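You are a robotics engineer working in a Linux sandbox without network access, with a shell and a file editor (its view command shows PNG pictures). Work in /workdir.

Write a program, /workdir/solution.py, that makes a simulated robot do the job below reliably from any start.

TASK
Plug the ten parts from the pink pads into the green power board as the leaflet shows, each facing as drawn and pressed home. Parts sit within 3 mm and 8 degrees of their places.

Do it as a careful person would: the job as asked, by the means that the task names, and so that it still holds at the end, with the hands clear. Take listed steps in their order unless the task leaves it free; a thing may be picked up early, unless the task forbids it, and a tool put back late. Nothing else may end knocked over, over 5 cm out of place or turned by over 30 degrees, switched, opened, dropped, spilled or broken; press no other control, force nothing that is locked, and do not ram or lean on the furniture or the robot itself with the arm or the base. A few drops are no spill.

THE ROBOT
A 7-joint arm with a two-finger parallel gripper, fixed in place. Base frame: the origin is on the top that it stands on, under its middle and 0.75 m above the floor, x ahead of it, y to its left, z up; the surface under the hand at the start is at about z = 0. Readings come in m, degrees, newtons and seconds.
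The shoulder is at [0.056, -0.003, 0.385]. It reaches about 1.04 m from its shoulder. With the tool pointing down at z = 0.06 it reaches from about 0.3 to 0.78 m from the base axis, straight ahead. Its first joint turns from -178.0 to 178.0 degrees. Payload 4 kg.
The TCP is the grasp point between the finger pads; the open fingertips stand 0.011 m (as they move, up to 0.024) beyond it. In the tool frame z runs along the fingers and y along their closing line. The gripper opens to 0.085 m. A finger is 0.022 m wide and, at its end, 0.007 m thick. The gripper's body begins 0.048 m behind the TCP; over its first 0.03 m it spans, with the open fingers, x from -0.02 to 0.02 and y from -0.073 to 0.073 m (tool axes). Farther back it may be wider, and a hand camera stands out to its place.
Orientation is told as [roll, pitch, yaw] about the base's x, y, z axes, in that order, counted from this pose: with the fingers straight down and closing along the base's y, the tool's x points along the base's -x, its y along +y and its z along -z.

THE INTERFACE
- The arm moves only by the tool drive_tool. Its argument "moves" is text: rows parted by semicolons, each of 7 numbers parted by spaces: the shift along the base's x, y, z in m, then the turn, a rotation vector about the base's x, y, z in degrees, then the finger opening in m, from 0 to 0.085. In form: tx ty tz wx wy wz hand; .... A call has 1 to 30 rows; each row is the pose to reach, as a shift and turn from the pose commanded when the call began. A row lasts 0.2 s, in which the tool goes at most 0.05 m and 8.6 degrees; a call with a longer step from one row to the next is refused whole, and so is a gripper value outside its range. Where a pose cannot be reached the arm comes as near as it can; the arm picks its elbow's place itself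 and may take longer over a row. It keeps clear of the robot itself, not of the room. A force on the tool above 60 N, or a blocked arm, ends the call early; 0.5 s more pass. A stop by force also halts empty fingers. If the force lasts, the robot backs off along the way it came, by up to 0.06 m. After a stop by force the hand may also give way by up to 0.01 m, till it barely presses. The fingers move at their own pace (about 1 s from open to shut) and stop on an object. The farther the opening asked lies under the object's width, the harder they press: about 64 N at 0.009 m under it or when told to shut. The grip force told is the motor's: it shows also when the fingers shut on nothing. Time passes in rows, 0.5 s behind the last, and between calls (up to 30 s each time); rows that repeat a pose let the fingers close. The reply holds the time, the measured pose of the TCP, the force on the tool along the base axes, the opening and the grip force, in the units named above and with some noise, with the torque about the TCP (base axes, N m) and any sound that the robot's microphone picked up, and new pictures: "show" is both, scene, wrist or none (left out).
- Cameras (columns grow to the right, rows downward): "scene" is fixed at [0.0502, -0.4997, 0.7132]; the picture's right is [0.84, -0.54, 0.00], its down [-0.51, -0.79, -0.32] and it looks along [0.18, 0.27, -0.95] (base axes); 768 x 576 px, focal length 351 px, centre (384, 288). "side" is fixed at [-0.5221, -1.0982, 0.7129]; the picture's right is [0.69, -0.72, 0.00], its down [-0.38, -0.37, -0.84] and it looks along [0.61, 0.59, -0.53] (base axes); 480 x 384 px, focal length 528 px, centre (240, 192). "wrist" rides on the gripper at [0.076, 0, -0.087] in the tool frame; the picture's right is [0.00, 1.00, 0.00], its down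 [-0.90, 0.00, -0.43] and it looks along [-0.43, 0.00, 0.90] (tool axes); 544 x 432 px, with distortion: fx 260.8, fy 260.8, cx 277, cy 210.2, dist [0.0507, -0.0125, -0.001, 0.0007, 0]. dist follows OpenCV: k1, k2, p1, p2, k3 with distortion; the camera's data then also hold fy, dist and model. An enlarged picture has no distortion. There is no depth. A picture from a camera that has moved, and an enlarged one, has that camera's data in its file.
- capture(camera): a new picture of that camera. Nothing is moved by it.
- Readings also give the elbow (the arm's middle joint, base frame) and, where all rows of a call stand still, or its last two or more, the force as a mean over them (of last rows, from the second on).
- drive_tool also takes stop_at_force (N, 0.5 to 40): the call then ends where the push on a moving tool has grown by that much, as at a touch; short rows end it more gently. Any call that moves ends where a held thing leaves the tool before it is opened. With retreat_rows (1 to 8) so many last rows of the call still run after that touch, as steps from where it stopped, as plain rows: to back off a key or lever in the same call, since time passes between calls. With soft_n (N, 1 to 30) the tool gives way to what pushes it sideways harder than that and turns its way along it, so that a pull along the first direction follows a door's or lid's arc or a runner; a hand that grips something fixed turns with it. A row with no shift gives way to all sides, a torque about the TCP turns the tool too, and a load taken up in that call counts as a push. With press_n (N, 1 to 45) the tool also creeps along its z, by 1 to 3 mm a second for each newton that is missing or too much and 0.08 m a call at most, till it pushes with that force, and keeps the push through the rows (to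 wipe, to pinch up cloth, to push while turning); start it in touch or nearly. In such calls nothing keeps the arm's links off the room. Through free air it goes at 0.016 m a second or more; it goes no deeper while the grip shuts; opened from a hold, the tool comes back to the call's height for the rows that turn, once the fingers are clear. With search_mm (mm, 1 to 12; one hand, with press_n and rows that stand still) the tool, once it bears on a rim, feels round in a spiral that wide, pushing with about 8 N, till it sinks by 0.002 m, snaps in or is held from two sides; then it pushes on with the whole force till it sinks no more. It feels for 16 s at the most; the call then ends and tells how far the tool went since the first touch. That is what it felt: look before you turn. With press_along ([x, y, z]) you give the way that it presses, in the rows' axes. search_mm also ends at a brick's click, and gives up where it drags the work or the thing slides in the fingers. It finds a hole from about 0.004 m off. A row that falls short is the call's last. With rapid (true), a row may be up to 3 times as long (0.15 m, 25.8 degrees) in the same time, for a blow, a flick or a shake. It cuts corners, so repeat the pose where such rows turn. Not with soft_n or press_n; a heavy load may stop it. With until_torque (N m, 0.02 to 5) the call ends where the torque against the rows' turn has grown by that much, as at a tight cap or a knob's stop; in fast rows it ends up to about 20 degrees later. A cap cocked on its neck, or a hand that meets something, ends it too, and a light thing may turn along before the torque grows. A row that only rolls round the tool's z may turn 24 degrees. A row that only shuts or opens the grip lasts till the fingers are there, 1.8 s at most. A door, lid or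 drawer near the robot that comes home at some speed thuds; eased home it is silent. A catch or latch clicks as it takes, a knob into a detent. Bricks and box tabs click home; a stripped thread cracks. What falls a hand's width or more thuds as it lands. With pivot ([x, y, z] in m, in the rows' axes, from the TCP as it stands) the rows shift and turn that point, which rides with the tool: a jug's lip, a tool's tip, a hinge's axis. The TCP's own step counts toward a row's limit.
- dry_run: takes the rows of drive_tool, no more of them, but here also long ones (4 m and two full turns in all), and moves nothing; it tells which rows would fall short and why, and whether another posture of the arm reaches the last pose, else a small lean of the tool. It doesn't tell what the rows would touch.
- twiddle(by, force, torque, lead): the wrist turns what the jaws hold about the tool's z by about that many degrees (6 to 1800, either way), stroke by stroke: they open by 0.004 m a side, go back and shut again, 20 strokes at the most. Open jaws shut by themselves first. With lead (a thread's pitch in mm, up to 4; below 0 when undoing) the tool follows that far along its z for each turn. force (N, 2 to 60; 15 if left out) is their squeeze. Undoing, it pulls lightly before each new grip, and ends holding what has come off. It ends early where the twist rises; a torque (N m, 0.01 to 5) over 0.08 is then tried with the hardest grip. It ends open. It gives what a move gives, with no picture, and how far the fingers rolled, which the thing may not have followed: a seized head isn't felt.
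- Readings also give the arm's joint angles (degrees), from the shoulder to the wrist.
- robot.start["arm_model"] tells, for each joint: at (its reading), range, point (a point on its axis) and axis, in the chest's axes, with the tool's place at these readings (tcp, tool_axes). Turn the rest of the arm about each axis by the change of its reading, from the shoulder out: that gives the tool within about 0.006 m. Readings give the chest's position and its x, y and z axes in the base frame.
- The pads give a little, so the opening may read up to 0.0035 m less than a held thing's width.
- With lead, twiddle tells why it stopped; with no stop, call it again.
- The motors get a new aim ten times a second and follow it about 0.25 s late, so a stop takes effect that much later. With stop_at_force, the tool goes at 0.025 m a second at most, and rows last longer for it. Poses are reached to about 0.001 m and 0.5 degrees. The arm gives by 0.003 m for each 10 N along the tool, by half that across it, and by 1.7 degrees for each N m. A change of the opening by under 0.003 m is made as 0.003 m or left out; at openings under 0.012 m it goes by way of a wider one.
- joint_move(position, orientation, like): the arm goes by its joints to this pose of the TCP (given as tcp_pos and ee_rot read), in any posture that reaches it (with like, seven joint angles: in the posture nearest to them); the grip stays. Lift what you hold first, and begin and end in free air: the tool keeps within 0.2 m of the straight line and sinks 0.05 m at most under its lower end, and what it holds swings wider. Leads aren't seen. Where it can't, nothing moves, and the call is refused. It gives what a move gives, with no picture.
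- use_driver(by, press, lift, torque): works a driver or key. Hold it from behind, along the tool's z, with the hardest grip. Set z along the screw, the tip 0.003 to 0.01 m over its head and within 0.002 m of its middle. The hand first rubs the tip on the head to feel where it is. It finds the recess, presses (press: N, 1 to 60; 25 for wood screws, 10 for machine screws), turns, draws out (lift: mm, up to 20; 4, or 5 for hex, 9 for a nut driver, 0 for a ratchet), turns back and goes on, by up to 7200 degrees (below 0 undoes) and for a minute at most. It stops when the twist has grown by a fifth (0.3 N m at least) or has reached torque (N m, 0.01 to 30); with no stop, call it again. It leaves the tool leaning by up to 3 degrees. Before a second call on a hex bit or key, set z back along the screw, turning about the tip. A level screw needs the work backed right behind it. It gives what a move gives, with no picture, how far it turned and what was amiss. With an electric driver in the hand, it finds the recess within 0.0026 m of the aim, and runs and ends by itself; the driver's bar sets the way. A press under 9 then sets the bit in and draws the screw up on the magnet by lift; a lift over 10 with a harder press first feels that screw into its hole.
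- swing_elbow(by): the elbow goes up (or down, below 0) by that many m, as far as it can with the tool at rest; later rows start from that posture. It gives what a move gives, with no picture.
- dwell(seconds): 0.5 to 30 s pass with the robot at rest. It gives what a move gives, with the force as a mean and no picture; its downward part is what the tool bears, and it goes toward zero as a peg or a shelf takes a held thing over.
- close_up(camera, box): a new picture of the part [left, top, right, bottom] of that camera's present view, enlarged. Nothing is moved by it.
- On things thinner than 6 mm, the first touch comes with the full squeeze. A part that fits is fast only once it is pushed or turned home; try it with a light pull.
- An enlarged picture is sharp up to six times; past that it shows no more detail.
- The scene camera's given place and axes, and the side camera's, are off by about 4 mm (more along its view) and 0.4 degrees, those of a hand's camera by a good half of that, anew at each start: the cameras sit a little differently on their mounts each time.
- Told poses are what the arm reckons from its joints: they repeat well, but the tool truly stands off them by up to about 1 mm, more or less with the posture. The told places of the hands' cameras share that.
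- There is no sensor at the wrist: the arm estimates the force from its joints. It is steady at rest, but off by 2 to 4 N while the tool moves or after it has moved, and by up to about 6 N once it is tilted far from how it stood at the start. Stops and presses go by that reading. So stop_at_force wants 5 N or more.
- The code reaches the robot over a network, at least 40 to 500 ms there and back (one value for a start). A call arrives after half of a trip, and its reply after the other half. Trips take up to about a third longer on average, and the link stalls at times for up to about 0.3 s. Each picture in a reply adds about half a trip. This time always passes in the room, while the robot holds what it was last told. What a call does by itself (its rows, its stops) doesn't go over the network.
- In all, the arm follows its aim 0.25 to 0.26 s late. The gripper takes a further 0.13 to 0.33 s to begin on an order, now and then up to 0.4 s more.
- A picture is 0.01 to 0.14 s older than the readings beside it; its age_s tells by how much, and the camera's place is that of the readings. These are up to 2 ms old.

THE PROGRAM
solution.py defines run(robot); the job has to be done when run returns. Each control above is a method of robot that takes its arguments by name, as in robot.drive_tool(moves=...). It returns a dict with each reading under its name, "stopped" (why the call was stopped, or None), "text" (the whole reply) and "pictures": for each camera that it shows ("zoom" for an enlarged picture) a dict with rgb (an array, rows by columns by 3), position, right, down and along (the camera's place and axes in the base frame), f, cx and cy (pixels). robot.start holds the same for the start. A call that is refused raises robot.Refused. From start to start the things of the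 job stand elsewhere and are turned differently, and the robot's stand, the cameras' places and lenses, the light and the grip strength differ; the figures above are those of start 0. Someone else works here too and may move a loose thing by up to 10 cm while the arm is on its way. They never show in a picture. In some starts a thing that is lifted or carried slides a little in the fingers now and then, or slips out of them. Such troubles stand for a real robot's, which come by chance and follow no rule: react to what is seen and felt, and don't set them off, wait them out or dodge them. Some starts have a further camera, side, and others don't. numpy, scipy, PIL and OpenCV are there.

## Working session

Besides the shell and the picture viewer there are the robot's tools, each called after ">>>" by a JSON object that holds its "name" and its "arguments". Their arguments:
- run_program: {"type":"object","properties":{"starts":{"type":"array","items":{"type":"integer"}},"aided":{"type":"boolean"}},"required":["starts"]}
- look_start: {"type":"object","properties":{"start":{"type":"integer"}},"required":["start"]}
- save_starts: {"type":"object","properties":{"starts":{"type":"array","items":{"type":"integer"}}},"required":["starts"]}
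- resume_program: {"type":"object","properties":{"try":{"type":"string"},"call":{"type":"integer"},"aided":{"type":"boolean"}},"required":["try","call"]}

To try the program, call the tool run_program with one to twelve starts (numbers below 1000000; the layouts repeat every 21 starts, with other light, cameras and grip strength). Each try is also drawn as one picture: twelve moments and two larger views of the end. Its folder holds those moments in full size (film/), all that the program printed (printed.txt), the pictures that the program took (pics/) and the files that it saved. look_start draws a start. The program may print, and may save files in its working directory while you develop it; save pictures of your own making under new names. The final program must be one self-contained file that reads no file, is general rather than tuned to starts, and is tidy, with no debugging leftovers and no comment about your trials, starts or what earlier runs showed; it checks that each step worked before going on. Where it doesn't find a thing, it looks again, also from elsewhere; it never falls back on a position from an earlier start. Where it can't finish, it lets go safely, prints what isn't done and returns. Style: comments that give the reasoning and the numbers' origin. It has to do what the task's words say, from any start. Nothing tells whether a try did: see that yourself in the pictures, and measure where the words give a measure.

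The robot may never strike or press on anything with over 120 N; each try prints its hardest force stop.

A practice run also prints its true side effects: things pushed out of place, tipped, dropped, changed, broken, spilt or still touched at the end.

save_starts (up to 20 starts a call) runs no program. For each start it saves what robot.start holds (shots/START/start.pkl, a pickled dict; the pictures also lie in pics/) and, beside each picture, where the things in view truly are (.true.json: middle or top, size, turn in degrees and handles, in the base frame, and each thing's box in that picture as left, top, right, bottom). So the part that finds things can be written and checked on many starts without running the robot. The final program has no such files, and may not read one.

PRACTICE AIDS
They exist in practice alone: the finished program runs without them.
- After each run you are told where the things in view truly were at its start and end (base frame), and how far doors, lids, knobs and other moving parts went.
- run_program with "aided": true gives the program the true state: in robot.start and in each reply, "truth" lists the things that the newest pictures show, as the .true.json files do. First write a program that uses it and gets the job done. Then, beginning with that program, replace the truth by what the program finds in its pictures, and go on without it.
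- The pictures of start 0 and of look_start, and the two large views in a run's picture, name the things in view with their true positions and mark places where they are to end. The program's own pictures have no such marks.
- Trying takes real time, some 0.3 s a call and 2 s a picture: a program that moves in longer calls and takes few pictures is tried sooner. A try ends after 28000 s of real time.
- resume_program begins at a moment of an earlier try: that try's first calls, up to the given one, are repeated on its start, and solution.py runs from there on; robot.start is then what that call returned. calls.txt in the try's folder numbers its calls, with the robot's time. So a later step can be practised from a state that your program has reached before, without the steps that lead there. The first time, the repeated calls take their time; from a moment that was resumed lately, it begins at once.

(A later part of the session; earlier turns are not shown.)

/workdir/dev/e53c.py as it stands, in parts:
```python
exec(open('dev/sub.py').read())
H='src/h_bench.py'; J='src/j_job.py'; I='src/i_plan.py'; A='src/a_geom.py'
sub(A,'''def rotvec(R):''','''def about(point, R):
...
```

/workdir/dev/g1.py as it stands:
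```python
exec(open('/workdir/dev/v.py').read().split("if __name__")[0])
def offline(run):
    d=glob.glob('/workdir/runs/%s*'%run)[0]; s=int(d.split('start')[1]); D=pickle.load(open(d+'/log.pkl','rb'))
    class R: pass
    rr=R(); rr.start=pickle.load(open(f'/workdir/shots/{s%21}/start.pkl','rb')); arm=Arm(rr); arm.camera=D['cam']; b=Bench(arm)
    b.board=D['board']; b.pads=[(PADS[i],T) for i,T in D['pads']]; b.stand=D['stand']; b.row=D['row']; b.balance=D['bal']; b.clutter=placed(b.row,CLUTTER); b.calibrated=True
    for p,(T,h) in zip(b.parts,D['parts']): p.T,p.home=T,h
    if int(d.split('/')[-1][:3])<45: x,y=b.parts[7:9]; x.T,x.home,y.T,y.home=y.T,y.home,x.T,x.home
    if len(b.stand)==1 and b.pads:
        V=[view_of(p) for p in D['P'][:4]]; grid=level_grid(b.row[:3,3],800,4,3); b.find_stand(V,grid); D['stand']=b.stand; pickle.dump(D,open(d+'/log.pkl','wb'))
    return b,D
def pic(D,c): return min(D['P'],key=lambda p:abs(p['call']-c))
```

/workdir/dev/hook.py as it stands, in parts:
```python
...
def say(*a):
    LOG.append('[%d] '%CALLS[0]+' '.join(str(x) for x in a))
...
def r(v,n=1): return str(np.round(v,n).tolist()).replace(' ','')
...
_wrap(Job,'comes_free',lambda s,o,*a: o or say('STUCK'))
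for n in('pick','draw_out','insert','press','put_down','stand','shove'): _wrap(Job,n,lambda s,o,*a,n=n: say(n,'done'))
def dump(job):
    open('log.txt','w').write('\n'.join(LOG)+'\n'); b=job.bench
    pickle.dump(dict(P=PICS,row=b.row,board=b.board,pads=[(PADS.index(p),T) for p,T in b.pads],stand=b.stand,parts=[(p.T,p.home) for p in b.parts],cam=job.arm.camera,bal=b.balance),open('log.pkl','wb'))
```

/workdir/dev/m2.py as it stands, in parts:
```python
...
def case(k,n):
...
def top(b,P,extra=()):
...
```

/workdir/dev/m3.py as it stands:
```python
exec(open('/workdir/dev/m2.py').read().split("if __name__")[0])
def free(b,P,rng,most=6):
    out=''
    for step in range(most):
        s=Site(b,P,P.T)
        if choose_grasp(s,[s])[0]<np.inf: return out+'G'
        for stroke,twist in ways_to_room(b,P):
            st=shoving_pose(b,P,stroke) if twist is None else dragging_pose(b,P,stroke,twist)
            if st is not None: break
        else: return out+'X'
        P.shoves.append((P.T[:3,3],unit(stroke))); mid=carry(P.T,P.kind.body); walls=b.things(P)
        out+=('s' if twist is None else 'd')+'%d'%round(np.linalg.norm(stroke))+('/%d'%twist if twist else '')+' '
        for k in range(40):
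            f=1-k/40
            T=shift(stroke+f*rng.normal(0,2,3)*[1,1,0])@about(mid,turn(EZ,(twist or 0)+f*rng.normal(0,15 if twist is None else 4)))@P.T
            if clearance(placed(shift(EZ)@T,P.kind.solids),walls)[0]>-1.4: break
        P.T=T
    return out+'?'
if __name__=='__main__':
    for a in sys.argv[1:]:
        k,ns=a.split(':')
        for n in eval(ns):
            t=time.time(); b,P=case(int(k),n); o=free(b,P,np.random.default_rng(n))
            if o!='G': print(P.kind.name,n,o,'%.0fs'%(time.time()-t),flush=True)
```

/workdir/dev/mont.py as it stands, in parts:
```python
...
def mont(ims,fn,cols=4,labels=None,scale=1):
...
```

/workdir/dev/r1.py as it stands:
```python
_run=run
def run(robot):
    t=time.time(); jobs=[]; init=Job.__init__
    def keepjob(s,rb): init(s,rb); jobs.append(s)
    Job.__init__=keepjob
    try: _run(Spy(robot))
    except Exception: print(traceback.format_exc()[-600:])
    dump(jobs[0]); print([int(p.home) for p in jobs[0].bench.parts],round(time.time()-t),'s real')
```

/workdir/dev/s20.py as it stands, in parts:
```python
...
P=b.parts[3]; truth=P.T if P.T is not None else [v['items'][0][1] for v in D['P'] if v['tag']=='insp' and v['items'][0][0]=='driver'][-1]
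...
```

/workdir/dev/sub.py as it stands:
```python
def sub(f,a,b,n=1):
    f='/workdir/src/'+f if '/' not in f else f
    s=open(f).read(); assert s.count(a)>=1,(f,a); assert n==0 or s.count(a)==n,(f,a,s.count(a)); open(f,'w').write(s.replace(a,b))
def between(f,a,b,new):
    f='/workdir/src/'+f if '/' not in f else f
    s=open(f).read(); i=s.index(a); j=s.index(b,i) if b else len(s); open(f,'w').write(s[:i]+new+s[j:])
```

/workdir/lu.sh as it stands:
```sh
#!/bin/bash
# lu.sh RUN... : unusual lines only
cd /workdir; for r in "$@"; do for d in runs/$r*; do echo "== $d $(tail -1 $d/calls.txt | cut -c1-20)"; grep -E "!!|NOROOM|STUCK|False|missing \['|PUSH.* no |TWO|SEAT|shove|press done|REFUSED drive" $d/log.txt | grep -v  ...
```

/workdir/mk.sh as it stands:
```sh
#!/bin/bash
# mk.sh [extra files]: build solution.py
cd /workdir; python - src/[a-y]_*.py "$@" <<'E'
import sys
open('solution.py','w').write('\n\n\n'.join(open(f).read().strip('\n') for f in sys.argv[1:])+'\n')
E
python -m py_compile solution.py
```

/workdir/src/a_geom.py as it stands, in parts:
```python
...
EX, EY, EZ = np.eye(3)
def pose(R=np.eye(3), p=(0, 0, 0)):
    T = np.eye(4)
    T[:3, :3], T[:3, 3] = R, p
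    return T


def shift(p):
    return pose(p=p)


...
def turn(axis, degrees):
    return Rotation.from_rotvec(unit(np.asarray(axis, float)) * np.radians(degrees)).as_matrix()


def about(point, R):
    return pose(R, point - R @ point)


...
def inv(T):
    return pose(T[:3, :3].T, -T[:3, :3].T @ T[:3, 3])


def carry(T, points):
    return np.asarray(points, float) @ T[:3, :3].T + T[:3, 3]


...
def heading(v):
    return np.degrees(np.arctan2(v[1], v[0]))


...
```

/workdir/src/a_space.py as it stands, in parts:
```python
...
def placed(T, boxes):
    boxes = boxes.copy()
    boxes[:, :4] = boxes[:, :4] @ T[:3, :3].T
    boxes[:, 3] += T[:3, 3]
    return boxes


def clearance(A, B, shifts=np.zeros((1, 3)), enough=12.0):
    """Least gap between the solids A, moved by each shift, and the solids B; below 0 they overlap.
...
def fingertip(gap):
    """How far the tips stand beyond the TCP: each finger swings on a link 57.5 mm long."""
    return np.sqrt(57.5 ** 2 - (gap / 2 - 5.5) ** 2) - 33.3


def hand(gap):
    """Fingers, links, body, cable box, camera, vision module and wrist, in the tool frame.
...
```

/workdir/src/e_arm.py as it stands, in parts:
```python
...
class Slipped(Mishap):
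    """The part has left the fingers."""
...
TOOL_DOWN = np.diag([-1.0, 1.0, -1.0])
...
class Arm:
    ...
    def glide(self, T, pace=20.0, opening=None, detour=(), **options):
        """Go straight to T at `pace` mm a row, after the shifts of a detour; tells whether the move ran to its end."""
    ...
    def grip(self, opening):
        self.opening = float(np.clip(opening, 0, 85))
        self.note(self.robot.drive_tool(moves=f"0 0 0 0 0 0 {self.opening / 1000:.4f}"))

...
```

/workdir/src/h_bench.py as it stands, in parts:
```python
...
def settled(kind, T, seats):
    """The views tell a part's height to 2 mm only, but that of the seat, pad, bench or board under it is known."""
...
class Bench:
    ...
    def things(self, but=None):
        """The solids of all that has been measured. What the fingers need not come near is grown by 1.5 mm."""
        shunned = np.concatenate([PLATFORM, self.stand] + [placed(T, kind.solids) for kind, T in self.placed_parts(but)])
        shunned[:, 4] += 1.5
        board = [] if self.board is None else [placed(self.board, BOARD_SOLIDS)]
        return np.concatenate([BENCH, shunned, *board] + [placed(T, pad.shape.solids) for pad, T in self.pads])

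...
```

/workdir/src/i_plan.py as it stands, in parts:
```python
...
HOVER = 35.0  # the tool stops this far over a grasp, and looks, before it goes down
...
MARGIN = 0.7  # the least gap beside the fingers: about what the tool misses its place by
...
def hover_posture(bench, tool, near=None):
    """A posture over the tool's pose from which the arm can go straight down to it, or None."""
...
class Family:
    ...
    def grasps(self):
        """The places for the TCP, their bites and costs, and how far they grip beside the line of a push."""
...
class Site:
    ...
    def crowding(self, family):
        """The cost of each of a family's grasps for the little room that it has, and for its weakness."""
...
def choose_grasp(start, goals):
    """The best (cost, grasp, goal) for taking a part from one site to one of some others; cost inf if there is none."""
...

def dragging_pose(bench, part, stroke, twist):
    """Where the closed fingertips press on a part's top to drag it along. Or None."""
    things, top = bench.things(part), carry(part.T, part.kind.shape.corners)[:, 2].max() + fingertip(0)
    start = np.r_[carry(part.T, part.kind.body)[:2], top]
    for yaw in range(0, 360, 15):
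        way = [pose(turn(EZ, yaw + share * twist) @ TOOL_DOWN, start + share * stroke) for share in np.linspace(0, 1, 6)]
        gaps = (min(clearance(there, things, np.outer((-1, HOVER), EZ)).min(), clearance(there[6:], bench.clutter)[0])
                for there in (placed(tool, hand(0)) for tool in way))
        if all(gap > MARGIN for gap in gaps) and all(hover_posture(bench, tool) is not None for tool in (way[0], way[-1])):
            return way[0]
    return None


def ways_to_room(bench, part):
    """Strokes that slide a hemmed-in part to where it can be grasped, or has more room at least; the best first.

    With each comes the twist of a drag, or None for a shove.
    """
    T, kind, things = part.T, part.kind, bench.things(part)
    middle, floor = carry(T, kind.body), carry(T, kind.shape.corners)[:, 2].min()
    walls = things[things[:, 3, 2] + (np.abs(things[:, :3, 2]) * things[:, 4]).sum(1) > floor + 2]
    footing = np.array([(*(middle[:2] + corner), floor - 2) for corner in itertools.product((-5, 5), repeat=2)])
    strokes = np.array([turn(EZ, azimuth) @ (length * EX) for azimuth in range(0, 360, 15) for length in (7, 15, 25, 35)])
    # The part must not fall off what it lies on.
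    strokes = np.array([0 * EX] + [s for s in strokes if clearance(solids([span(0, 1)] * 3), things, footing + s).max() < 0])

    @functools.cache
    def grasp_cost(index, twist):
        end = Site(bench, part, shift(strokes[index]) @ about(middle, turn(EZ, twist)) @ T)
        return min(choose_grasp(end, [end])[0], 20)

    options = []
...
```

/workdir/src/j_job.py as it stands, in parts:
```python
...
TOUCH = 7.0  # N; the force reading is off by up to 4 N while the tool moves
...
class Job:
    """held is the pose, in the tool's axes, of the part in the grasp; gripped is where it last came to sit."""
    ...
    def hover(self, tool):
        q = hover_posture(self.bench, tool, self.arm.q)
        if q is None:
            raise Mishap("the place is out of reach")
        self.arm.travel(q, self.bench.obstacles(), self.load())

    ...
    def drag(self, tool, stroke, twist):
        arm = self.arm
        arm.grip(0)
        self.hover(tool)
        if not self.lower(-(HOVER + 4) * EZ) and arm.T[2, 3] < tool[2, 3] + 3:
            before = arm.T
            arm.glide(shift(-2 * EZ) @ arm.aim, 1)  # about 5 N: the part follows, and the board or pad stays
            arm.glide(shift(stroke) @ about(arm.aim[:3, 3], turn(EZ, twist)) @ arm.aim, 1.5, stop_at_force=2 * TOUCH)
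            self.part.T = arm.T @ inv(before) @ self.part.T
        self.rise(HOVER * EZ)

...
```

```bash
cd /workdir && pkill -f dev/m3.py; cat > dev/e53d.py <<'E'
exec(open('dev/sub.py').read())
I='src/i_plan.py'
sub(I,'''        return min(choose_grasp(end, [end])[0], 20)
''','''        some = [family for family in sorted(end.leans, key=end.leans.get) if len(family.grasps[0])][:48:3]
        return min([20] + [(family.grasps[2] + end.crowding(family)).min() for family in some])
''')
E
python dev/e53d.py; cat > dev/m4.py <<'E'
exec(open('/workdir/dev/m2.py').read().split("if __name__")[0])
ims=[]
for a in sys.argv[1:]:
    k,n=map(int,a.split(':')); b,P=case(k,n); t=time.time(); W=ways_to_room(b,P)
    print(a,len(W),'%.0fs'%(time.time()-t),[((b.board[:3,:3].T@s)[:2].round().tolist(),w) for s,w in W[:6]])
    top_=carry(P.T,P.kind.shape.corners)[:,2].max()+fingertip(0); st=np.r_[carry(P.T,P.kind.body)[:2],top_]; th=b.things(P)
    G=[clearance(placed(pose(turn(EZ,y)@TOOL_DOWN,st),hand(0)),th,np.outer((-1,HOVER),EZ)).min() for y in range(0,360,15)]
    print('   ',np.round(G,1)[:12],[int(hover_posture(b,pose(turn(EZ,y)@TOOL_DOWN,st)) is not None) for y in range(0,360,30)])
    ims.append(top(b,P,[(placed(pose(turn(EZ,15*np.argmax(G))@TOOL_DOWN,st),hand(0)[[0,1,3,4]]),(0,0,255))]))
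mont(ims,'pics/m1.png',3)
E
python dev/m4.py 7:0 7:2 4:2 4:15 4:20 7:6
```

```text
7:0 191 54s [([-10.0, -23.0], None), ([-10.0, -23.0], 0), ([-4.0, -25.0], -25), ([-6.0, -14.0], None), ([5.0, -14.0], 0), ([-4.0, -25.0], 25)]
    [-4.  -5.6 -6.8 -5.4 -5.4 -4.9 -5.4 -4.4 -3.6 -3.1 -2.9 -3. ] [1, 1, 1, 1, 1, 1, 1, 1, 1, 1, 1, 1]
7:2 97 17s [([-5.0, -5.0], -50), ([-3.0, -6.0], -50), ([4.0, -6.0], -50), ([-13.0, -8.0], None), ([11.0, -11.0], None), ([-14.0, -4.0], None)]
    [-0.8 -2.3 -3.7 -3.7 -3.7 -3.7 -3.7 -3.7 -3.7 -3.7 -3.7 -2.3] [1, 1, 1, 1, 1, 1, 1, 1, 1, 1, 1, 1]
4:2 5 1s [([-4.0, 14.0], None), ([-4.0, 14.0], 0), ([-2.0, 7.0], 0), ([-4.0, 6.0], 0), ([-2.0, 7.0], 25)]
    [-0.9 -2.4 -3.  -2.4 -0.7  0.6  1.1  0.3 -0.8 -2.4 -3.  -2.4] [1, 1, 1, 1, 1, 1, 1, 1, 1, 1, 1, 1]
4:15 88 9s [([-3.0, -6.0], -50), ([-7.0, -1.0], 50), ([-7.0, -3.0], 50), ([-7.0, -3.0], -25), ([-4.0, -5.0], -50), ([-6.0, -4.0], 50)]
    [-4.8 -4.5 -4.5 -5.1 -4.7 -3.7 -3.9 -3.4 -3.8 -4.6 -4.4 -4.2] [1, 1, 1, 1, 1, 1, 1, 1, 1, 1, 1, 1]
4:20 70 12s [([15.0, -4.0], 0), ([6.0, -3.0], 0), ([15.0, -4.0], -50), ([6.0, -3.0], 50), ([6.0, -3.0], -50), ([-6.0, -4.0], 50)]
    [-0.6 -0.3  0.5  0.4 -0.4 -0.7 -1.2 -3.3 -2.5 -2.6 -3.4 -2.1] [1, 1, 1, 1, 1, 1, 1, 1, 1, 1, 1, 1]
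7:6 115 24s [([23.0, 9.0], 25), ([23.0, 9.0], None), ([15.0, -2.0], None), ([14.0, -6.0], None), ([15.0, 2.0], None), ([12.0, -9.0], None)]
    [ 1.4  1.4  0.1 -1.4 -1.2 -0.   0.4 -1.1 -1.4 -0.8  1.4  1.4] [1, 1, 1, 1, 1, 1, 1, 1, 1, 1, 1, 1]
```

View /workdir/pics/m1.png

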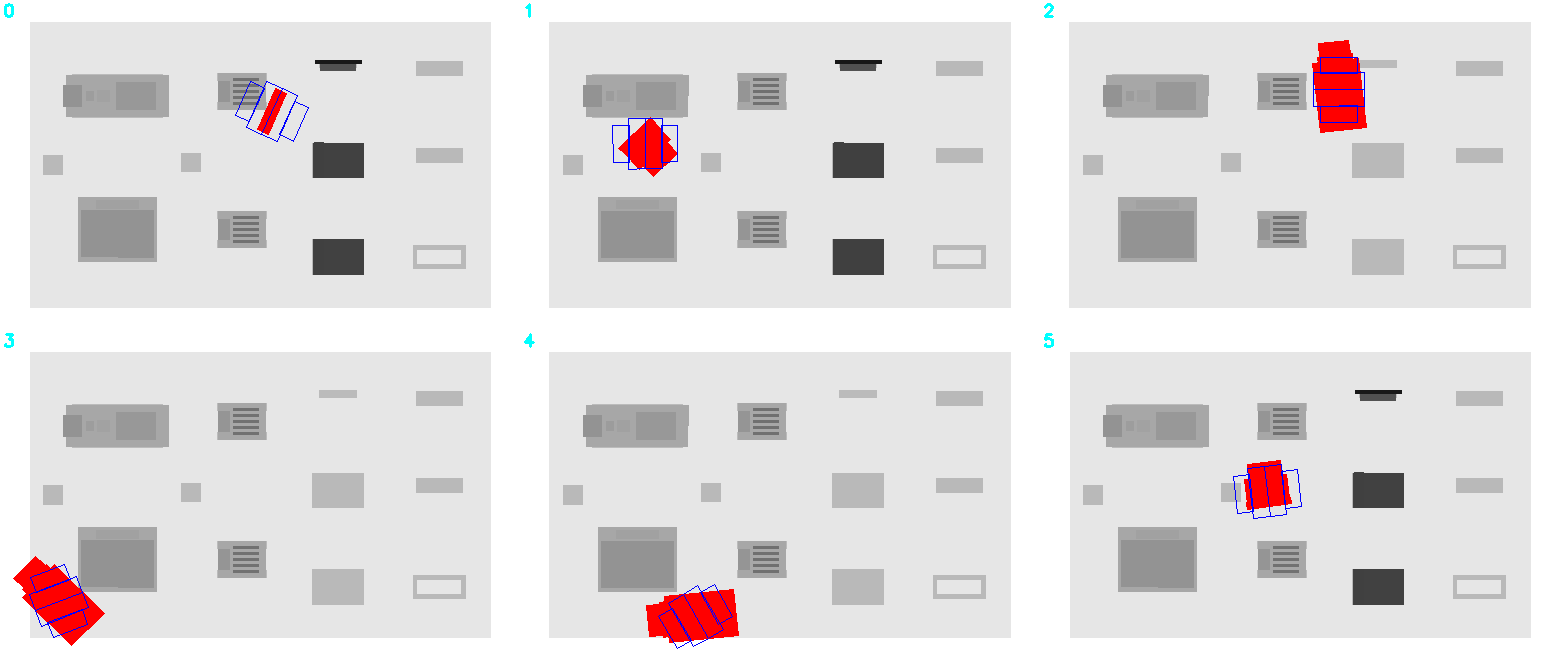

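```bash
cd /workdir && cat > dev/e53e.py <<'E'
exec(open('dev/sub.py').read())
I='src/i_plan.py'
between(I,'def dragging_pose(bench, part, stroke, twist):','def ways_to_room','''def dragging_pose(bench, part, stroke, twist):
    """Where the closed fingertips press on a part's top to drag it along. Or None."""
    things, middle = bench.things(part), carry(part.T, part.kind.body)
    start = np.r_[middle[:2], carry(part.T, part.kind.shape.corners)[:, 2].max() + fingertip(0)]
    # The tips measure 22 by 15 mm, so the part's middle stays under them when they are this far off it.
    offsets = sorted(itertools.product(range(-9, 10, 3), range(-6, 7, 3), [0]), key=np.linalg.norm)
    for offset, yaw in itertools.product(offsets, range(0, 360, 15)):
        tool = pose(turn(EZ, yaw) @ TOOL_DOWN, start) @ shift(offset)
        way = (shift(share * stroke) @ about(middle, turn(EZ, share * twist)) @ tool for share in (0, 1, 0.5, 0.25, 0.75))
        if all(min(clearance(placed(T, hand(0)), things, np.outer((-1, HOVER), EZ)).min(),
                   clearance(placed(T, hand(0)[6:]), bench.clutter)[0]) > MARGIN
               and hover_posture(bench, T) is not None for T in way):
            return tool
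    return None


''')
J='src/j_job.py'
sub(J,"arm.glide(shift(stroke) @ about(arm.aim[:3, 3], turn(EZ, twist)) @ arm.aim, 1.5, stop_at_force=2 * TOUCH)",
 "move = shift(stroke) @ about(carry(self.part.T, self.part.kind.body), turn(EZ, twist))\n            arm.glide(move @ arm.aim, 1.5, stop_at_force=2 * TOUCH)")
E
grep -c "tips measure 22" src/i_plan.py || python dev/e53e.py; ./mk.sh; (OMP_NUM_THREADS=1 timeout 2500 python dev/m3.py "4:range(30)" "3:range(30)" "6:range(30)" > tmp/m3a.txt 2>&1 &); (OMP_NUM_THREADS=1 timeout 2500 python dev/m3.py "7:range(30)" "9:range(20)" "8:range(20)" > tmp/m3b.txt 2>&1 &) ; sleep 550; cat tmp/m3a.txt tmp/m3b.txt
```

```text
0
radio 1 d7/25 G 18s
radio 2 d7 d15 G 9s
radio 4 d15 G 7s
radio 7 d7/-25 G 10s
radio 8 d7/50 G 8s
radio 9 d0/-25 G 11s
radio 11 d15/-25 d7 G 16s
radio 14 d7/-25 d7/25 d7/-50 d7 d7 G 58s
radio 15 d7/-50 G 9s
radio 16 d25 G 6s
radio 19 d15/50 G 8s
radio 20 d15 G 13s
radio 21 d7/-25 G 15s
radio 22 d7/50 G 10s
radio 24 d7 G 6s
radio 25 d25/25 d15 d35 G 17s
radio 27 d15/-25 G 8s
radio 28 d7/50 G 19s
radio 29 d15/-25 G 8s
driver 1 d7/50 G 6s
driver 25 d25/-50 G 4s
driver 26 d25/50 G 6s
driver 27 d15/-50 G 8s
relay 17 d35/-50 G 51s
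relay 20 d7/-25 G 14s
relay 28 d7 d7/-25 G 14s
red fuse 0 d25/-25 G 60s
red fuse 2 d7/-50 d7/25 d7 d7/-25 d7/25 d7 ? 121s
red fuse 4 d25/50 d7 G 25s
red fuse 6 d15 d15/25 G 65s
red fuse 12 X 94s
red fuse 13 d0/-50 d7 G 41s
red fuse 15 d7/-50 G 15s
red fuse 19 d15/50 d35/50 G 27s
red fuse 20 d25/50 G 19s
red fuse 21 d35/50 G 13s
```

```bash
cd /workdir && cat > dev/t_drop.py <<'E'
_insert=Job.insert; DROPPED=set(); RNG=[]
def insert(s,facing):
    b=s.bench; k=b.parts.index(s.part)
    if not RNG:
        RNG.append(np.random.default_rng(int(abs(b.balance[0])*1e6)%100000)); g=RNG[0]
        RNG.append({4,int(g.choice([2,3,5,6])),int(g.choice([7,8])),int(g.choice([7,8,9]))})
    g=RNG[0]
    if k in RNG[1] and k not in DROPPED:
        DROPPED.add(k); home=b.board@s.part.socket.home@facing
        place=carry(b.board,(g.uniform(-75,75),g.uniform(-42,42),g.uniform(25,45)))
        s.hover(shift(place-home[:3,3])@home@inv(s.held)); say('DROP',s.part.name,r(place))
        s.arm.grip(s.grasp.opening+6); s.arm.grip(0)
        raise Slipped('test drop')
    return _insert(s,facing)
Job.insert=insert
E
python - <<'E'
s=open('/workdir/dev/hook.py').read()
s=s.replace("'stand','shove'): _wrap","'stand','shove','drag'): _wrap")
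if '_drag=' not in s:
    s=s.replace("def dump(job):","""_drag=Job.drag
def drag(s,tool,stroke,twist):
    say('DRAG',s.part.name,r(stroke[:2]),twist); return _drag(s,tool,stroke,twist)
Job.drag=drag
def dump(job):""")
open('/workdir/dev/hook.py','w').write(s)
s=open('/workdir/lu.sh').read().replace('|shove|','|shove|DRAG|DROP|'); open('/workdir/lu.sh','w').write(s)
E
sleep 420; cat tmp/m3b.txt | tail -n +11; pgrep -f dev/m3.py
```

```text
red fuse 29 d35/-50 d7/-50 d7 d7 G 73s
terminal plug 5 d15/25 G 32s
terminal plug 13 d15/50 G 28s
terminal plug 15 d7/50 G 19s
terminal plug 18 d7/-25 G 26s
blue fuse 1 X 89s
blue fuse 2 X 86s
blue fuse 5 d15/50 d15/25 G 40s
blue fuse 9 d35 G 59s
6947
6950
```

```bash
cd /workdir && cat > dev/m5.py <<'E'
exec(open('/workdir/dev/m2.py').read().split("if __name__")[0])
mont([top(*case(*map(int,a.split(':')))) for a in sys.argv[1:]],'pics/m1.png',3)
E
python dev/m5.py 8:1 8:2 7:12; OMP_NUM_THREADS=1 timeout 500 python dev/h9.py 0 | cut -c1-150; cat tmp/m3b.txt | tail -n +20
```

```text
047_249 330 relay 2 new [-0.1 -0.1 -0.2] old [0.9 1.  3.4] tips [ 0.2 -2.1  0.2] ['SNAP']
047_249 381 relay 2 new [-0.2  2.5  0.2] old [-0.7  3.4  0.7] tips [-0.  -0.5  0.8] ['SNAP']
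047_249 554 blue fus 2 new [ 0.1  0.1 -0.3] old [1.  2.5 8.9] tips [0.3 3.2 1.5] []
048_252 283 radio 2 new [-0.4 -0.3  0.2] old [-0.4  1.2  2.9] tips [0.3 0.1 1.5] ['SNAP']
048_256 270 driver 2 new [-0.1 -0.1 -0.9] old [-0.2 -0.1 -1.4] tips [0.1 1.1 0. ] ['18']
049_260 331 radio 2 new [ 0.3  0.2 -0.3] old [-0.3  1.3  0.1] tips [-0.4 -0.6  1. ] ['SNAP']
049_262 470 relay 2 new [ 0.3  2.2 -0.1] old [1.3 0.6 0.5] tips [-1.8 -0.2 -0.7] ['SNAP']
049_264 530 blue fus 2 new [ 0.5  3.6 -0.2] old [0.  4.4 0.1] tips [ 0.4 -0.   0.8] ['12']
050_265 338 radio 2 new [0.4 0.3 0.4] old [-0.1  1.3  0.9] tips [0.4 0.  1. ] ['SNAP']
050_267 308 relay 2 new [-0.  -0.   0.5] old [-0.8  1.5  1.5] tips [ 0.9 -0.2  1.3] ['SNAP']
051_278 303 radio 2 new [-0.1 -0.1  0.1] old [-0.3  0.1  0.1] tips [-0.9 -0.2  0.2] ['SNAP']
051_291 637 terminal 2 new [ 0.1  0.1 -0.6] old [-0.6  0.9 -1. ] tips [ 0.2 -1.1  0.4] ['SNAP']
```

View /workdir/pics/m1.png

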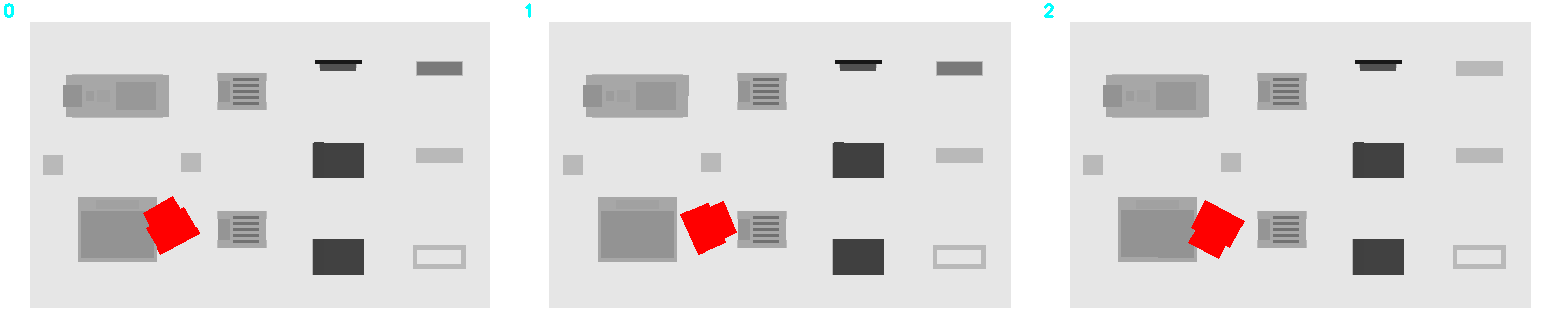

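```bash
cd /workdir && pkill -f dev/m3.py; cat > dev/e53f.py <<'E'
exec(open('dev/sub.py').read())
I='src/i_plan.py'
between(I,'def dragging_pose(bench, part, stroke, twist):','def ways_to_room','''def dragging_pose(bench, part, stroke, twist):
    """Where the closed fingertips press on a part's top to drag it along. Or None."""
    things, middle = bench.things(part), carry(part.T, part.kind.body)
    start = np.r_[middle[:2], carry(part.T, part.kind.shape.corners)[:, 2].max() + fingertip(0)]
    # The tips measure 22 by 15 mm, so the part's middle stays under them when they are this far off it.
    offsets = 1.5 * np.array(list(itertools.product(range(-6, 7), range(-4, 5), [0])))
    options = []
    for yaw in range(0, 360, 15):
        tool, gaps = pose(turn(EZ, heading(bench.board[:3, 0]) + yaw) @ TOOL_DOWN, start), 3
        way = [shift(share * stroke) @ about(middle, turn(EZ, share * twist)) @ tool for share in np.linspace(0, 1, 5)]
        for T in itertools.takewhile(lambda _: np.max(gaps) > MARGIN, way):
            there, shifts = placed(T, hand(0)), offsets @ T[:3, :3].T - EZ
            gaps = np.minimum(gaps, np.minimum(clearance(there, things, shifts, 3), clearance(there[6:], bench.clutter, shifts, 3)))
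        options += [(0.3 * np.linalg.norm(offset) - gap, offset, way) for offset, gap in zip(offsets, gaps) if gap > MARGIN]
    for _, offset, way in sorted(options, key=lambda option: option[0])[:200]:
        if all(hover_posture(bench, T @ shift(offset)) is not None for T in (way[0], way[-1])):
            return way[0] @ shift(offset)
    return None


''')
sub(I,'''    strokes = np.array([turn(EZ, azimuth) @ (length * EX) for azimuth in range(0, 360, 15) for length in (7, 15, 25, 35)])
''','''    strokes = [length * turn(EZ, heading(bench.board[:3, 0]) + azimuth) @ EX
               for azimuth in range(0, 360, 15) for length in (7, 15, 25, 35)]
''')
E
python dev/e53f.py; ./mk.sh; (OMP_NUM_THREADS=1 timeout 560 python dev/m3.py "4:[2,14,25,20,15]" "7:[0,6,29]" > tmp/m3a.txt 2>&1 &); OMP_NUM_THREADS=1 timeout 560 python dev/m3.py "8:[1,2]" "7:[12,2]"; cat tmp/m3a.txt
```

```text
blue fuse 1 X 27s
blue fuse 2 X 24s
red fuse 12 X 22s
red fuse 2 d7/-50 d7/25 d7 d7/-25 d7/25 d7 ? 106s
radio 2 d7 d15 G 9s
radio 14 d7/-25 d7/-50 d15/25 G 49s
radio 25 d25/25 d15 d35 G 14s
radio 20 d15 G 13s
radio 15 d7/-50 G 10s
red fuse 0 d15/-25 G 53s
```

```bash
cd /workdir && cat > dev/e53g.py <<'E'
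exec(open('dev/sub.py').read())
I='src/i_plan.py'
sub(I,"lambda _: np.max(gaps) > MARGIN","lambda _: np.max(gaps) > 0")
sub(I,"in zip(offsets, gaps) if gap > MARGIN]","in zip(offsets, gaps) if gap > 0]")
E
python dev/e53g.py; ./mk.sh; (OMP_NUM_THREADS=1 timeout 400 python dev/m3.py "7:[12,2]" > tmp/m3a.txt 2>&1 &); OMP_NUM_THREADS=1 timeout 400 python dev/m3.py "8:[1,2]"; sleep 45; cat tmp/m3a.txt; cat > dev/m6.py <<'E'
exec(open('/workdir/dev/s20.py').read().split("for calls")[0])
exec(open('/workdir/dev/m3.py').read().split("\n",1)[1].split("if __name__")[0])
for i,p in enumerate(b.parts): p.home=i!=3
P.T=settled(P.kind,truth,[]); print(free(b,P,np.random.default_rng(0)))
E
python dev/m6.py | tail -1
```

```text
blue fuse 1 d25 G 20s
blue fuse 2 d25/50 G 21s
red fuse 12 d15 d25/25 G 46s
d25/-25 G
```

```bash
cd /workdir && pkill -f dev/m3.py; rm -rf keep/src_054; cp -r src keep/src_054; ./mk.sh dev/hook.py dev/t_drop.py dev/r1.py
```

```text
(no output)
```

>>> {"name": "run_program", "arguments": {"starts": [304,305,306,307]}}

```text
start 304: the program ran to its end; ended at 2381 s after 1232 calls; force stops 0; side effects: none; picture: runs/054_start304/film.png
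truly, at the start (base frame, m): power board middle [0.067, -0.421, 0.016], turned -84.0 degrees; controller module middle [0.086, -0.176, 0.018], turned -92.0 degrees; display module middle [0.079, -0.251, 0.018], turned -2.0 degrees; driver module middle [0.033, -0.165, 0.022], turned -2.0 degrees; driver module middle [0.023, -0.248, 0.022], turned -92.0 degrees; radio module middle [-0.024, -0.205, 0.03], turned -92.0 degrees; relay middle [0.021, -0.647, 0.014], turned 147.0 degrees; relay middle [0.101, -0.684, 0.025], turned -4.0 degrees; red blade fuse middle [0.048, -0.68, 0.02], turned -94.0 degrees; blue blade fuse middle [-0.031, -0.682, 0.007], turned -92.0 degrees; terminal plug middle [0.034, -0.567, 0.013], turned -167.0 degrees; module pad middle [0.033, -0.207, 0.011], turned -92.0 degrees
truly, at the end (base frame, m): power board middle [0.067, -0.422, 0.016], turned -84.0 degrees; controller module middle [0.09, -0.356, 0.032], turned -84.0 degrees; display module middle [0.032, -0.364, 0.032], turned -84.0 degrees; driver module middle [0.098, -0.411, 0.035], turned -84.0 degrees; driver module middle [0.039, -0.417, 0.035], turned -83.0 degrees; radio module middle [0.113, -0.451, 0.044], turned -83.0 degrees; relay middle [0.073, -0.455, 0.039], turned -83.0 degrees; relay middle [0.031, -0.46, 0.039], turned -84.0 degrees; red blade fuse middle [0.118, -0.495, 0.034], turned 96.0 degrees; blue blade fuse middle [0.08, -0.499, 0.034], turned 96.0 degrees; terminal plug middle [0.036, -0.504, 0.035], turned -83.0 degrees; lamp circuit board middle [0.225, -0.42, 0.011], turned -99.0 degrees; pliers middle [0.208, -0.583, 0.008], turned -73.0 degrees; relay pad middle [0.054, -0.639, 0.009], turned -94.0 degrees; pin header offcut middle [0.273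, -0.481, 0.001], turned -60.0 degrees; solder reel middle [0.215, -0.325, 0.011], turned -90.0 degrees
truly, parts that move: brass wool slides from 0 (shut) to 12 (open) mm: -0 at the start, -0 to -0 on the way, -0 at the end; fume extractor switch turns from -10 (shut) to 10 (open) degrees: -10 at the start, -10 to -10 on the way, -10 at the end
test drop; looking again
test drop; looking again
test drop; looking again
the part slipped out of the fingers; looking again
test drop; looking again
the fingers find no room at the terminal plug (POWER); looking again
All ten parts are plugged in.
[1, 1, 1, 1, 1, 1, 1, 1, 1, 1] 3165 s real

start 305: the program ran to its end; ended at 2208 s after 1173 calls; force stops 0; side effects: none; picture: runs/054_start305/film.png
truly, at the start (base frame, m): power board middle [0.062, -0.439, 0.016], turned -94.0 degrees; controller module middle [0.093, -0.178, 0.018], turned -97.0 degrees; display module middle [0.08, -0.252, 0.018], turned -7.0 degrees; driver module middle [0.04, -0.163, 0.022], turned -7.0 degrees; driver module middle [0.025, -0.246, 0.022], turned -97.0 degrees; radio module middle [-0.019, -0.198, 0.03], turned -97.0 degrees; relay middle [0.121, -0.601, 0.014], turned -99.0 degrees; relay middle [0.095, -0.687, 0.025], turned 0.0 degrees; blue blade fuse middle [-0.024, -0.661, 0.008], turned 1.0 degrees; terminal plug middle [-0.002, -0.696, 0.013], turned 40.0 degrees; pliers middle [0.208, -0.583, 0.008], turned -73.0 degrees; lamp circuit board middle [0.225, -0.42, 0.011], turned -99.0 degrees; pin header offcut middle [0.273, -0.481, 0.001], turned -60.0 degrees; pin header offcut middle [0.29, -0.464, 0.001], turned 10.0 degrees; steel parts dish middle [0.36, -0.56, 0.022], turned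 -90.0 degrees; brass wool middle [0.33, -0.39, 0.022], slid to -0.0 (shut 0.0, open 0.012)
truly, at the end (base frame, m): power board middle [0.062, -0.44, 0.016], turned -94.0 degrees; controller module middle [0.097, -0.38, 0.032], turned -94.0 degrees; display module middle [0.039, -0.376, 0.032], turned -95.0 degrees; driver module middle [0.035, -0.43, 0.035], turned -94.0 degrees; driver module middle [0.095, -0.435, 0.035], turned -94.0 degrees; radio module middle [0.102, -0.477, 0.044], turned -92.0 degrees; relay middle [0.02, -0.471, 0.039], turned -94.0 degrees; relay middle [0.062, -0.474, 0.039], turned -95.0 degrees; red blade fuse middle [0.098, -0.521, 0.034], turned -94.0 degrees; blue blade fuse middle [0.06, -0.518, 0.034], turned 86.0 degrees; terminal plug middle [0.016, -0.515, 0.035], turned -94.0 degrees; relay pad middle [0.045, -0.645, 0.009], turned -90.0 degrees; pliers middle [0.208, -0.583, 0.008], turned -73.0 degrees; pin header offcut middle [0.176, -0.361, 0.001], turned -110.0 degrees; lamp circuit board middle [0.228, -0.414, 0.011], turned -101.0 degrees; solder reel middle [0.215, -0.325, 0.011], turned -90.0 degrees
truly, parts that move: brass wool slides from 0 (shut) to 12 (open) mm: -0 at the start, -0 to -0 on the way, -0 at the end; temperature dial turns from -120 (shut) to 120 (open) degrees: -120 at the start, -120 to -120 on the way, -120 at the end; steering stick turns from -25 (shut) to 25 (open) degrees: 0 at the start, 0 to 0 on the way, 0 at the end
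the part slipped out of the fingers; looking again
test drop; looking again
test drop; looking again
test drop; looking again
the fingers met something over the blue fuse (15 A); looking again
All ten parts are plugged in.
[1, 1, 1, 1, 1, 1, 1, 1, 1, 1] 2863 s real

start 306: the program ran to its end; ended at 2568 s after 1265 calls; force stops 0; side effects: none; picture: runs/054_start306/film.png
truly, at the start (base frame, m): power board middle [0.064, -0.42, 0.016], turned -86.0 degrees; controller module middle [0.076, -0.172, 0.018], turned -84.0 degrees; display module middle [0.079, -0.246, 0.018], turned 6.0 degrees; driver module middle [0.021, -0.168, 0.022], turned 6.0 degrees; driver module middle [0.023, -0.252, 0.022], turned -84.0 degrees; radio module middle [-0.029, -0.215, 0.03], turned -84.0 degrees; relay middle [-0.018, -0.577, 0.014], turned 73.0 degrees; relay middle [0.107, -0.687, 0.025], turned 1.0 degrees; red blade fuse middle [0.053, -0.688, 0.02], turned -89.0 degrees; blue blade fuse middle [0.026, -0.686, 0.008], turned -155.0 degrees; terminal plug middle [0.096, -0.558, 0.008], turned 161.0 degrees; lamp circuit board middle [0.225, -0.42, 0.011], turned -99.0 degrees; pin header offcut middle [0.176, -0.361, 0.001], turned -110.0 degrees; solder reel middle [0.215, -0.325, 0.011], turned -90.0 degrees; pliers middle [0.208, -0.583, 0.008], turned -73.0 degrees; brass wool middle [0.33, -0.39, 0.022], slid to -0.0 (shut 0.0, open 0.012)
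truly, at the end (base frame, m): power board middle [0.064, -0.421, 0.016], turned -86.0 degrees; controller module middle [0.09, -0.356, 0.032], turned -85.0 degrees; display module middle [0.032, -0.361, 0.032], turned -85.0 degrees; driver module middle [0.036, -0.415, 0.035], turned -86.0 degrees; driver module middle [0.096, -0.411, 0.035], turned -86.0 degrees; radio module middle [0.11, -0.452, 0.045], turned -85.0 degrees; relay middle [0.027, -0.458, 0.039], turned -86.0 degrees; relay middle [0.069, -0.455, 0.039], turned -86.0 degrees; red blade fuse middle [0.038, -0.437, 0.024], turned -139.0 degrees; blue blade fuse middle [0.074, -0.499, 0.034], turned 94.0 degrees; terminal plug middle [0.031, -0.502, 0.035], turned -86.0 degrees; pin header offcut middle [0.176, -0.361, 0.001], turned -110.0 degrees; module pad middle [0.027, -0.21, 0.011], turned -84.0 degrees; relay pad middle [0.056, -0.646, 0.009], turned -89.0 degrees; lamp circuit board middle [0.225, -0.42, 0.011], turned -99.0 degrees; solder reel middle [0.215, -0.325, 0.011], turned -90.0 degrees
truly, parts that move: brass wool slides from 0 (shut) to 12 (open) mm: -0 at the start, -0 to -0 on the way, -0 at the end
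test drop; looking again
test drop; looking again
test drop; looking again
the fingers find no room at the red fuse (10 A); looking again
the fingers find no room at the red fuse (10 A)
test drop; looking again
the fingers find no room at the red fuse (10 A); looking again
the fingers find no room at the red fuse (10 A)
the fingers find no room at the red fuse (10 A); looking again
the fingers find no room at the red fuse (10 A)
Not plugged in: red fuse (10 A)
[1, 1, 1, 1, 1, 1, 1, 0, 1, 1] 3521 s real

start 307: the program ran to its end; ended at 4912 s after 1962 calls; force stops 0; side effects: none; picture: runs/054_start307/film.png
truly, at the start (base frame, m): power board middle [0.063, -0.433, 0.016], turned -86.0 degrees; controller module middle [0.081, -0.184, 0.018], turned -85.0 degrees; display module middle [0.084, -0.259, 0.018], turned 5.0 degrees; driver module middle [0.027, -0.179, 0.022], turned 5.0 degrees; driver module middle [0.028, -0.264, 0.022], turned -85.0 degrees; radio module middle [-0.024, -0.226, 0.03], turned -85.0 degrees; relay middle [0.129, -0.64, 0.013], turned 142.0 degrees; relay middle [0.095, -0.687, 0.025], turned 0.0 degrees; red blade fuse middle [0.041, -0.687, 0.02], turned -90.0 degrees; blue blade fuse middle [0.003, -0.723, 0.007], turned -3.0 degrees; terminal plug middle [0.13, -0.727, 0.008], turned 8.0 degrees; lamp circuit board middle [0.225, -0.42, 0.011], turned -99.0 degrees; solder reel middle [0.215, -0.325, 0.011], turned -90.0 degrees; pin header offcut middle [0.176, -0.361, 0.001], turned -110.0 degrees; brass wool middle [0.33, -0.39, 0.022], slid to -0.0 (shut 0.0, open 0.012); pin header offcut middle [0.273, -0.481, 0.001], turned -60.0 degrees
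truly, at the end (base frame, m): power board middle [0.063, -0.433, 0.016], turned -86.0 degrees; controller module middle [0.088, -0.368, 0.032], turned -86.0 degrees; display module middle [0.03, -0.374, 0.032], turned -85.0 degrees; driver module middle [0.034, -0.428, 0.035], turned -86.0 degrees; driver module middle [0.094, -0.423, 0.035], turned -86.0 degrees; radio module middle [-0.033, -0.542, 0.002], turned -86.0 degrees; relay middle [0.067, -0.467, 0.039], turned -85.0 degrees; relay middle [0.025, -0.47, 0.039], turned -86.0 degrees; red blade fuse middle [0.111, -0.508, 0.034], turned -85.0 degrees; blue blade fuse middle [0.073, -0.511, 0.034], turned 95.0 degrees; terminal plug middle [0.029, -0.514, 0.035], turned -85.0 degrees; lamp circuit board middle [0.225, -0.42, 0.011], turned -99.0 degrees; pin header offcut middle [0.176, -0.361, 0.001], turned -110.0 degrees; solder reel middle [0.215, -0.325, 0.011], turned -90.0 degrees; pin header offcut middle [0.273, -0.481, 0.001], turned -60.0 degrees; pliers middle [0.208, -0.583, 0.008], turned -73.0 degrees
truly, parts that move: brass wool slides from 0 (shut) to 12 (open) mm: -0 at the start, -0 to -0 on the way, -0 at the end; rover switch turns from -10 (shut) to 10 (open) degrees: -10 at the start, -10 to -10 on the way, -10 at the end
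test drop; looking again
test drop; looking again
test drop; looking again
the place is out of reach; looking again
the place is out of reach; looking again
the place is out of reach; looking again
the place is out of reach; looking again
Not plugged in: radio (RADIO)
[1, 1, 1, 1, 0, 1, 1, 1, 1, 1] 7740 s real
```

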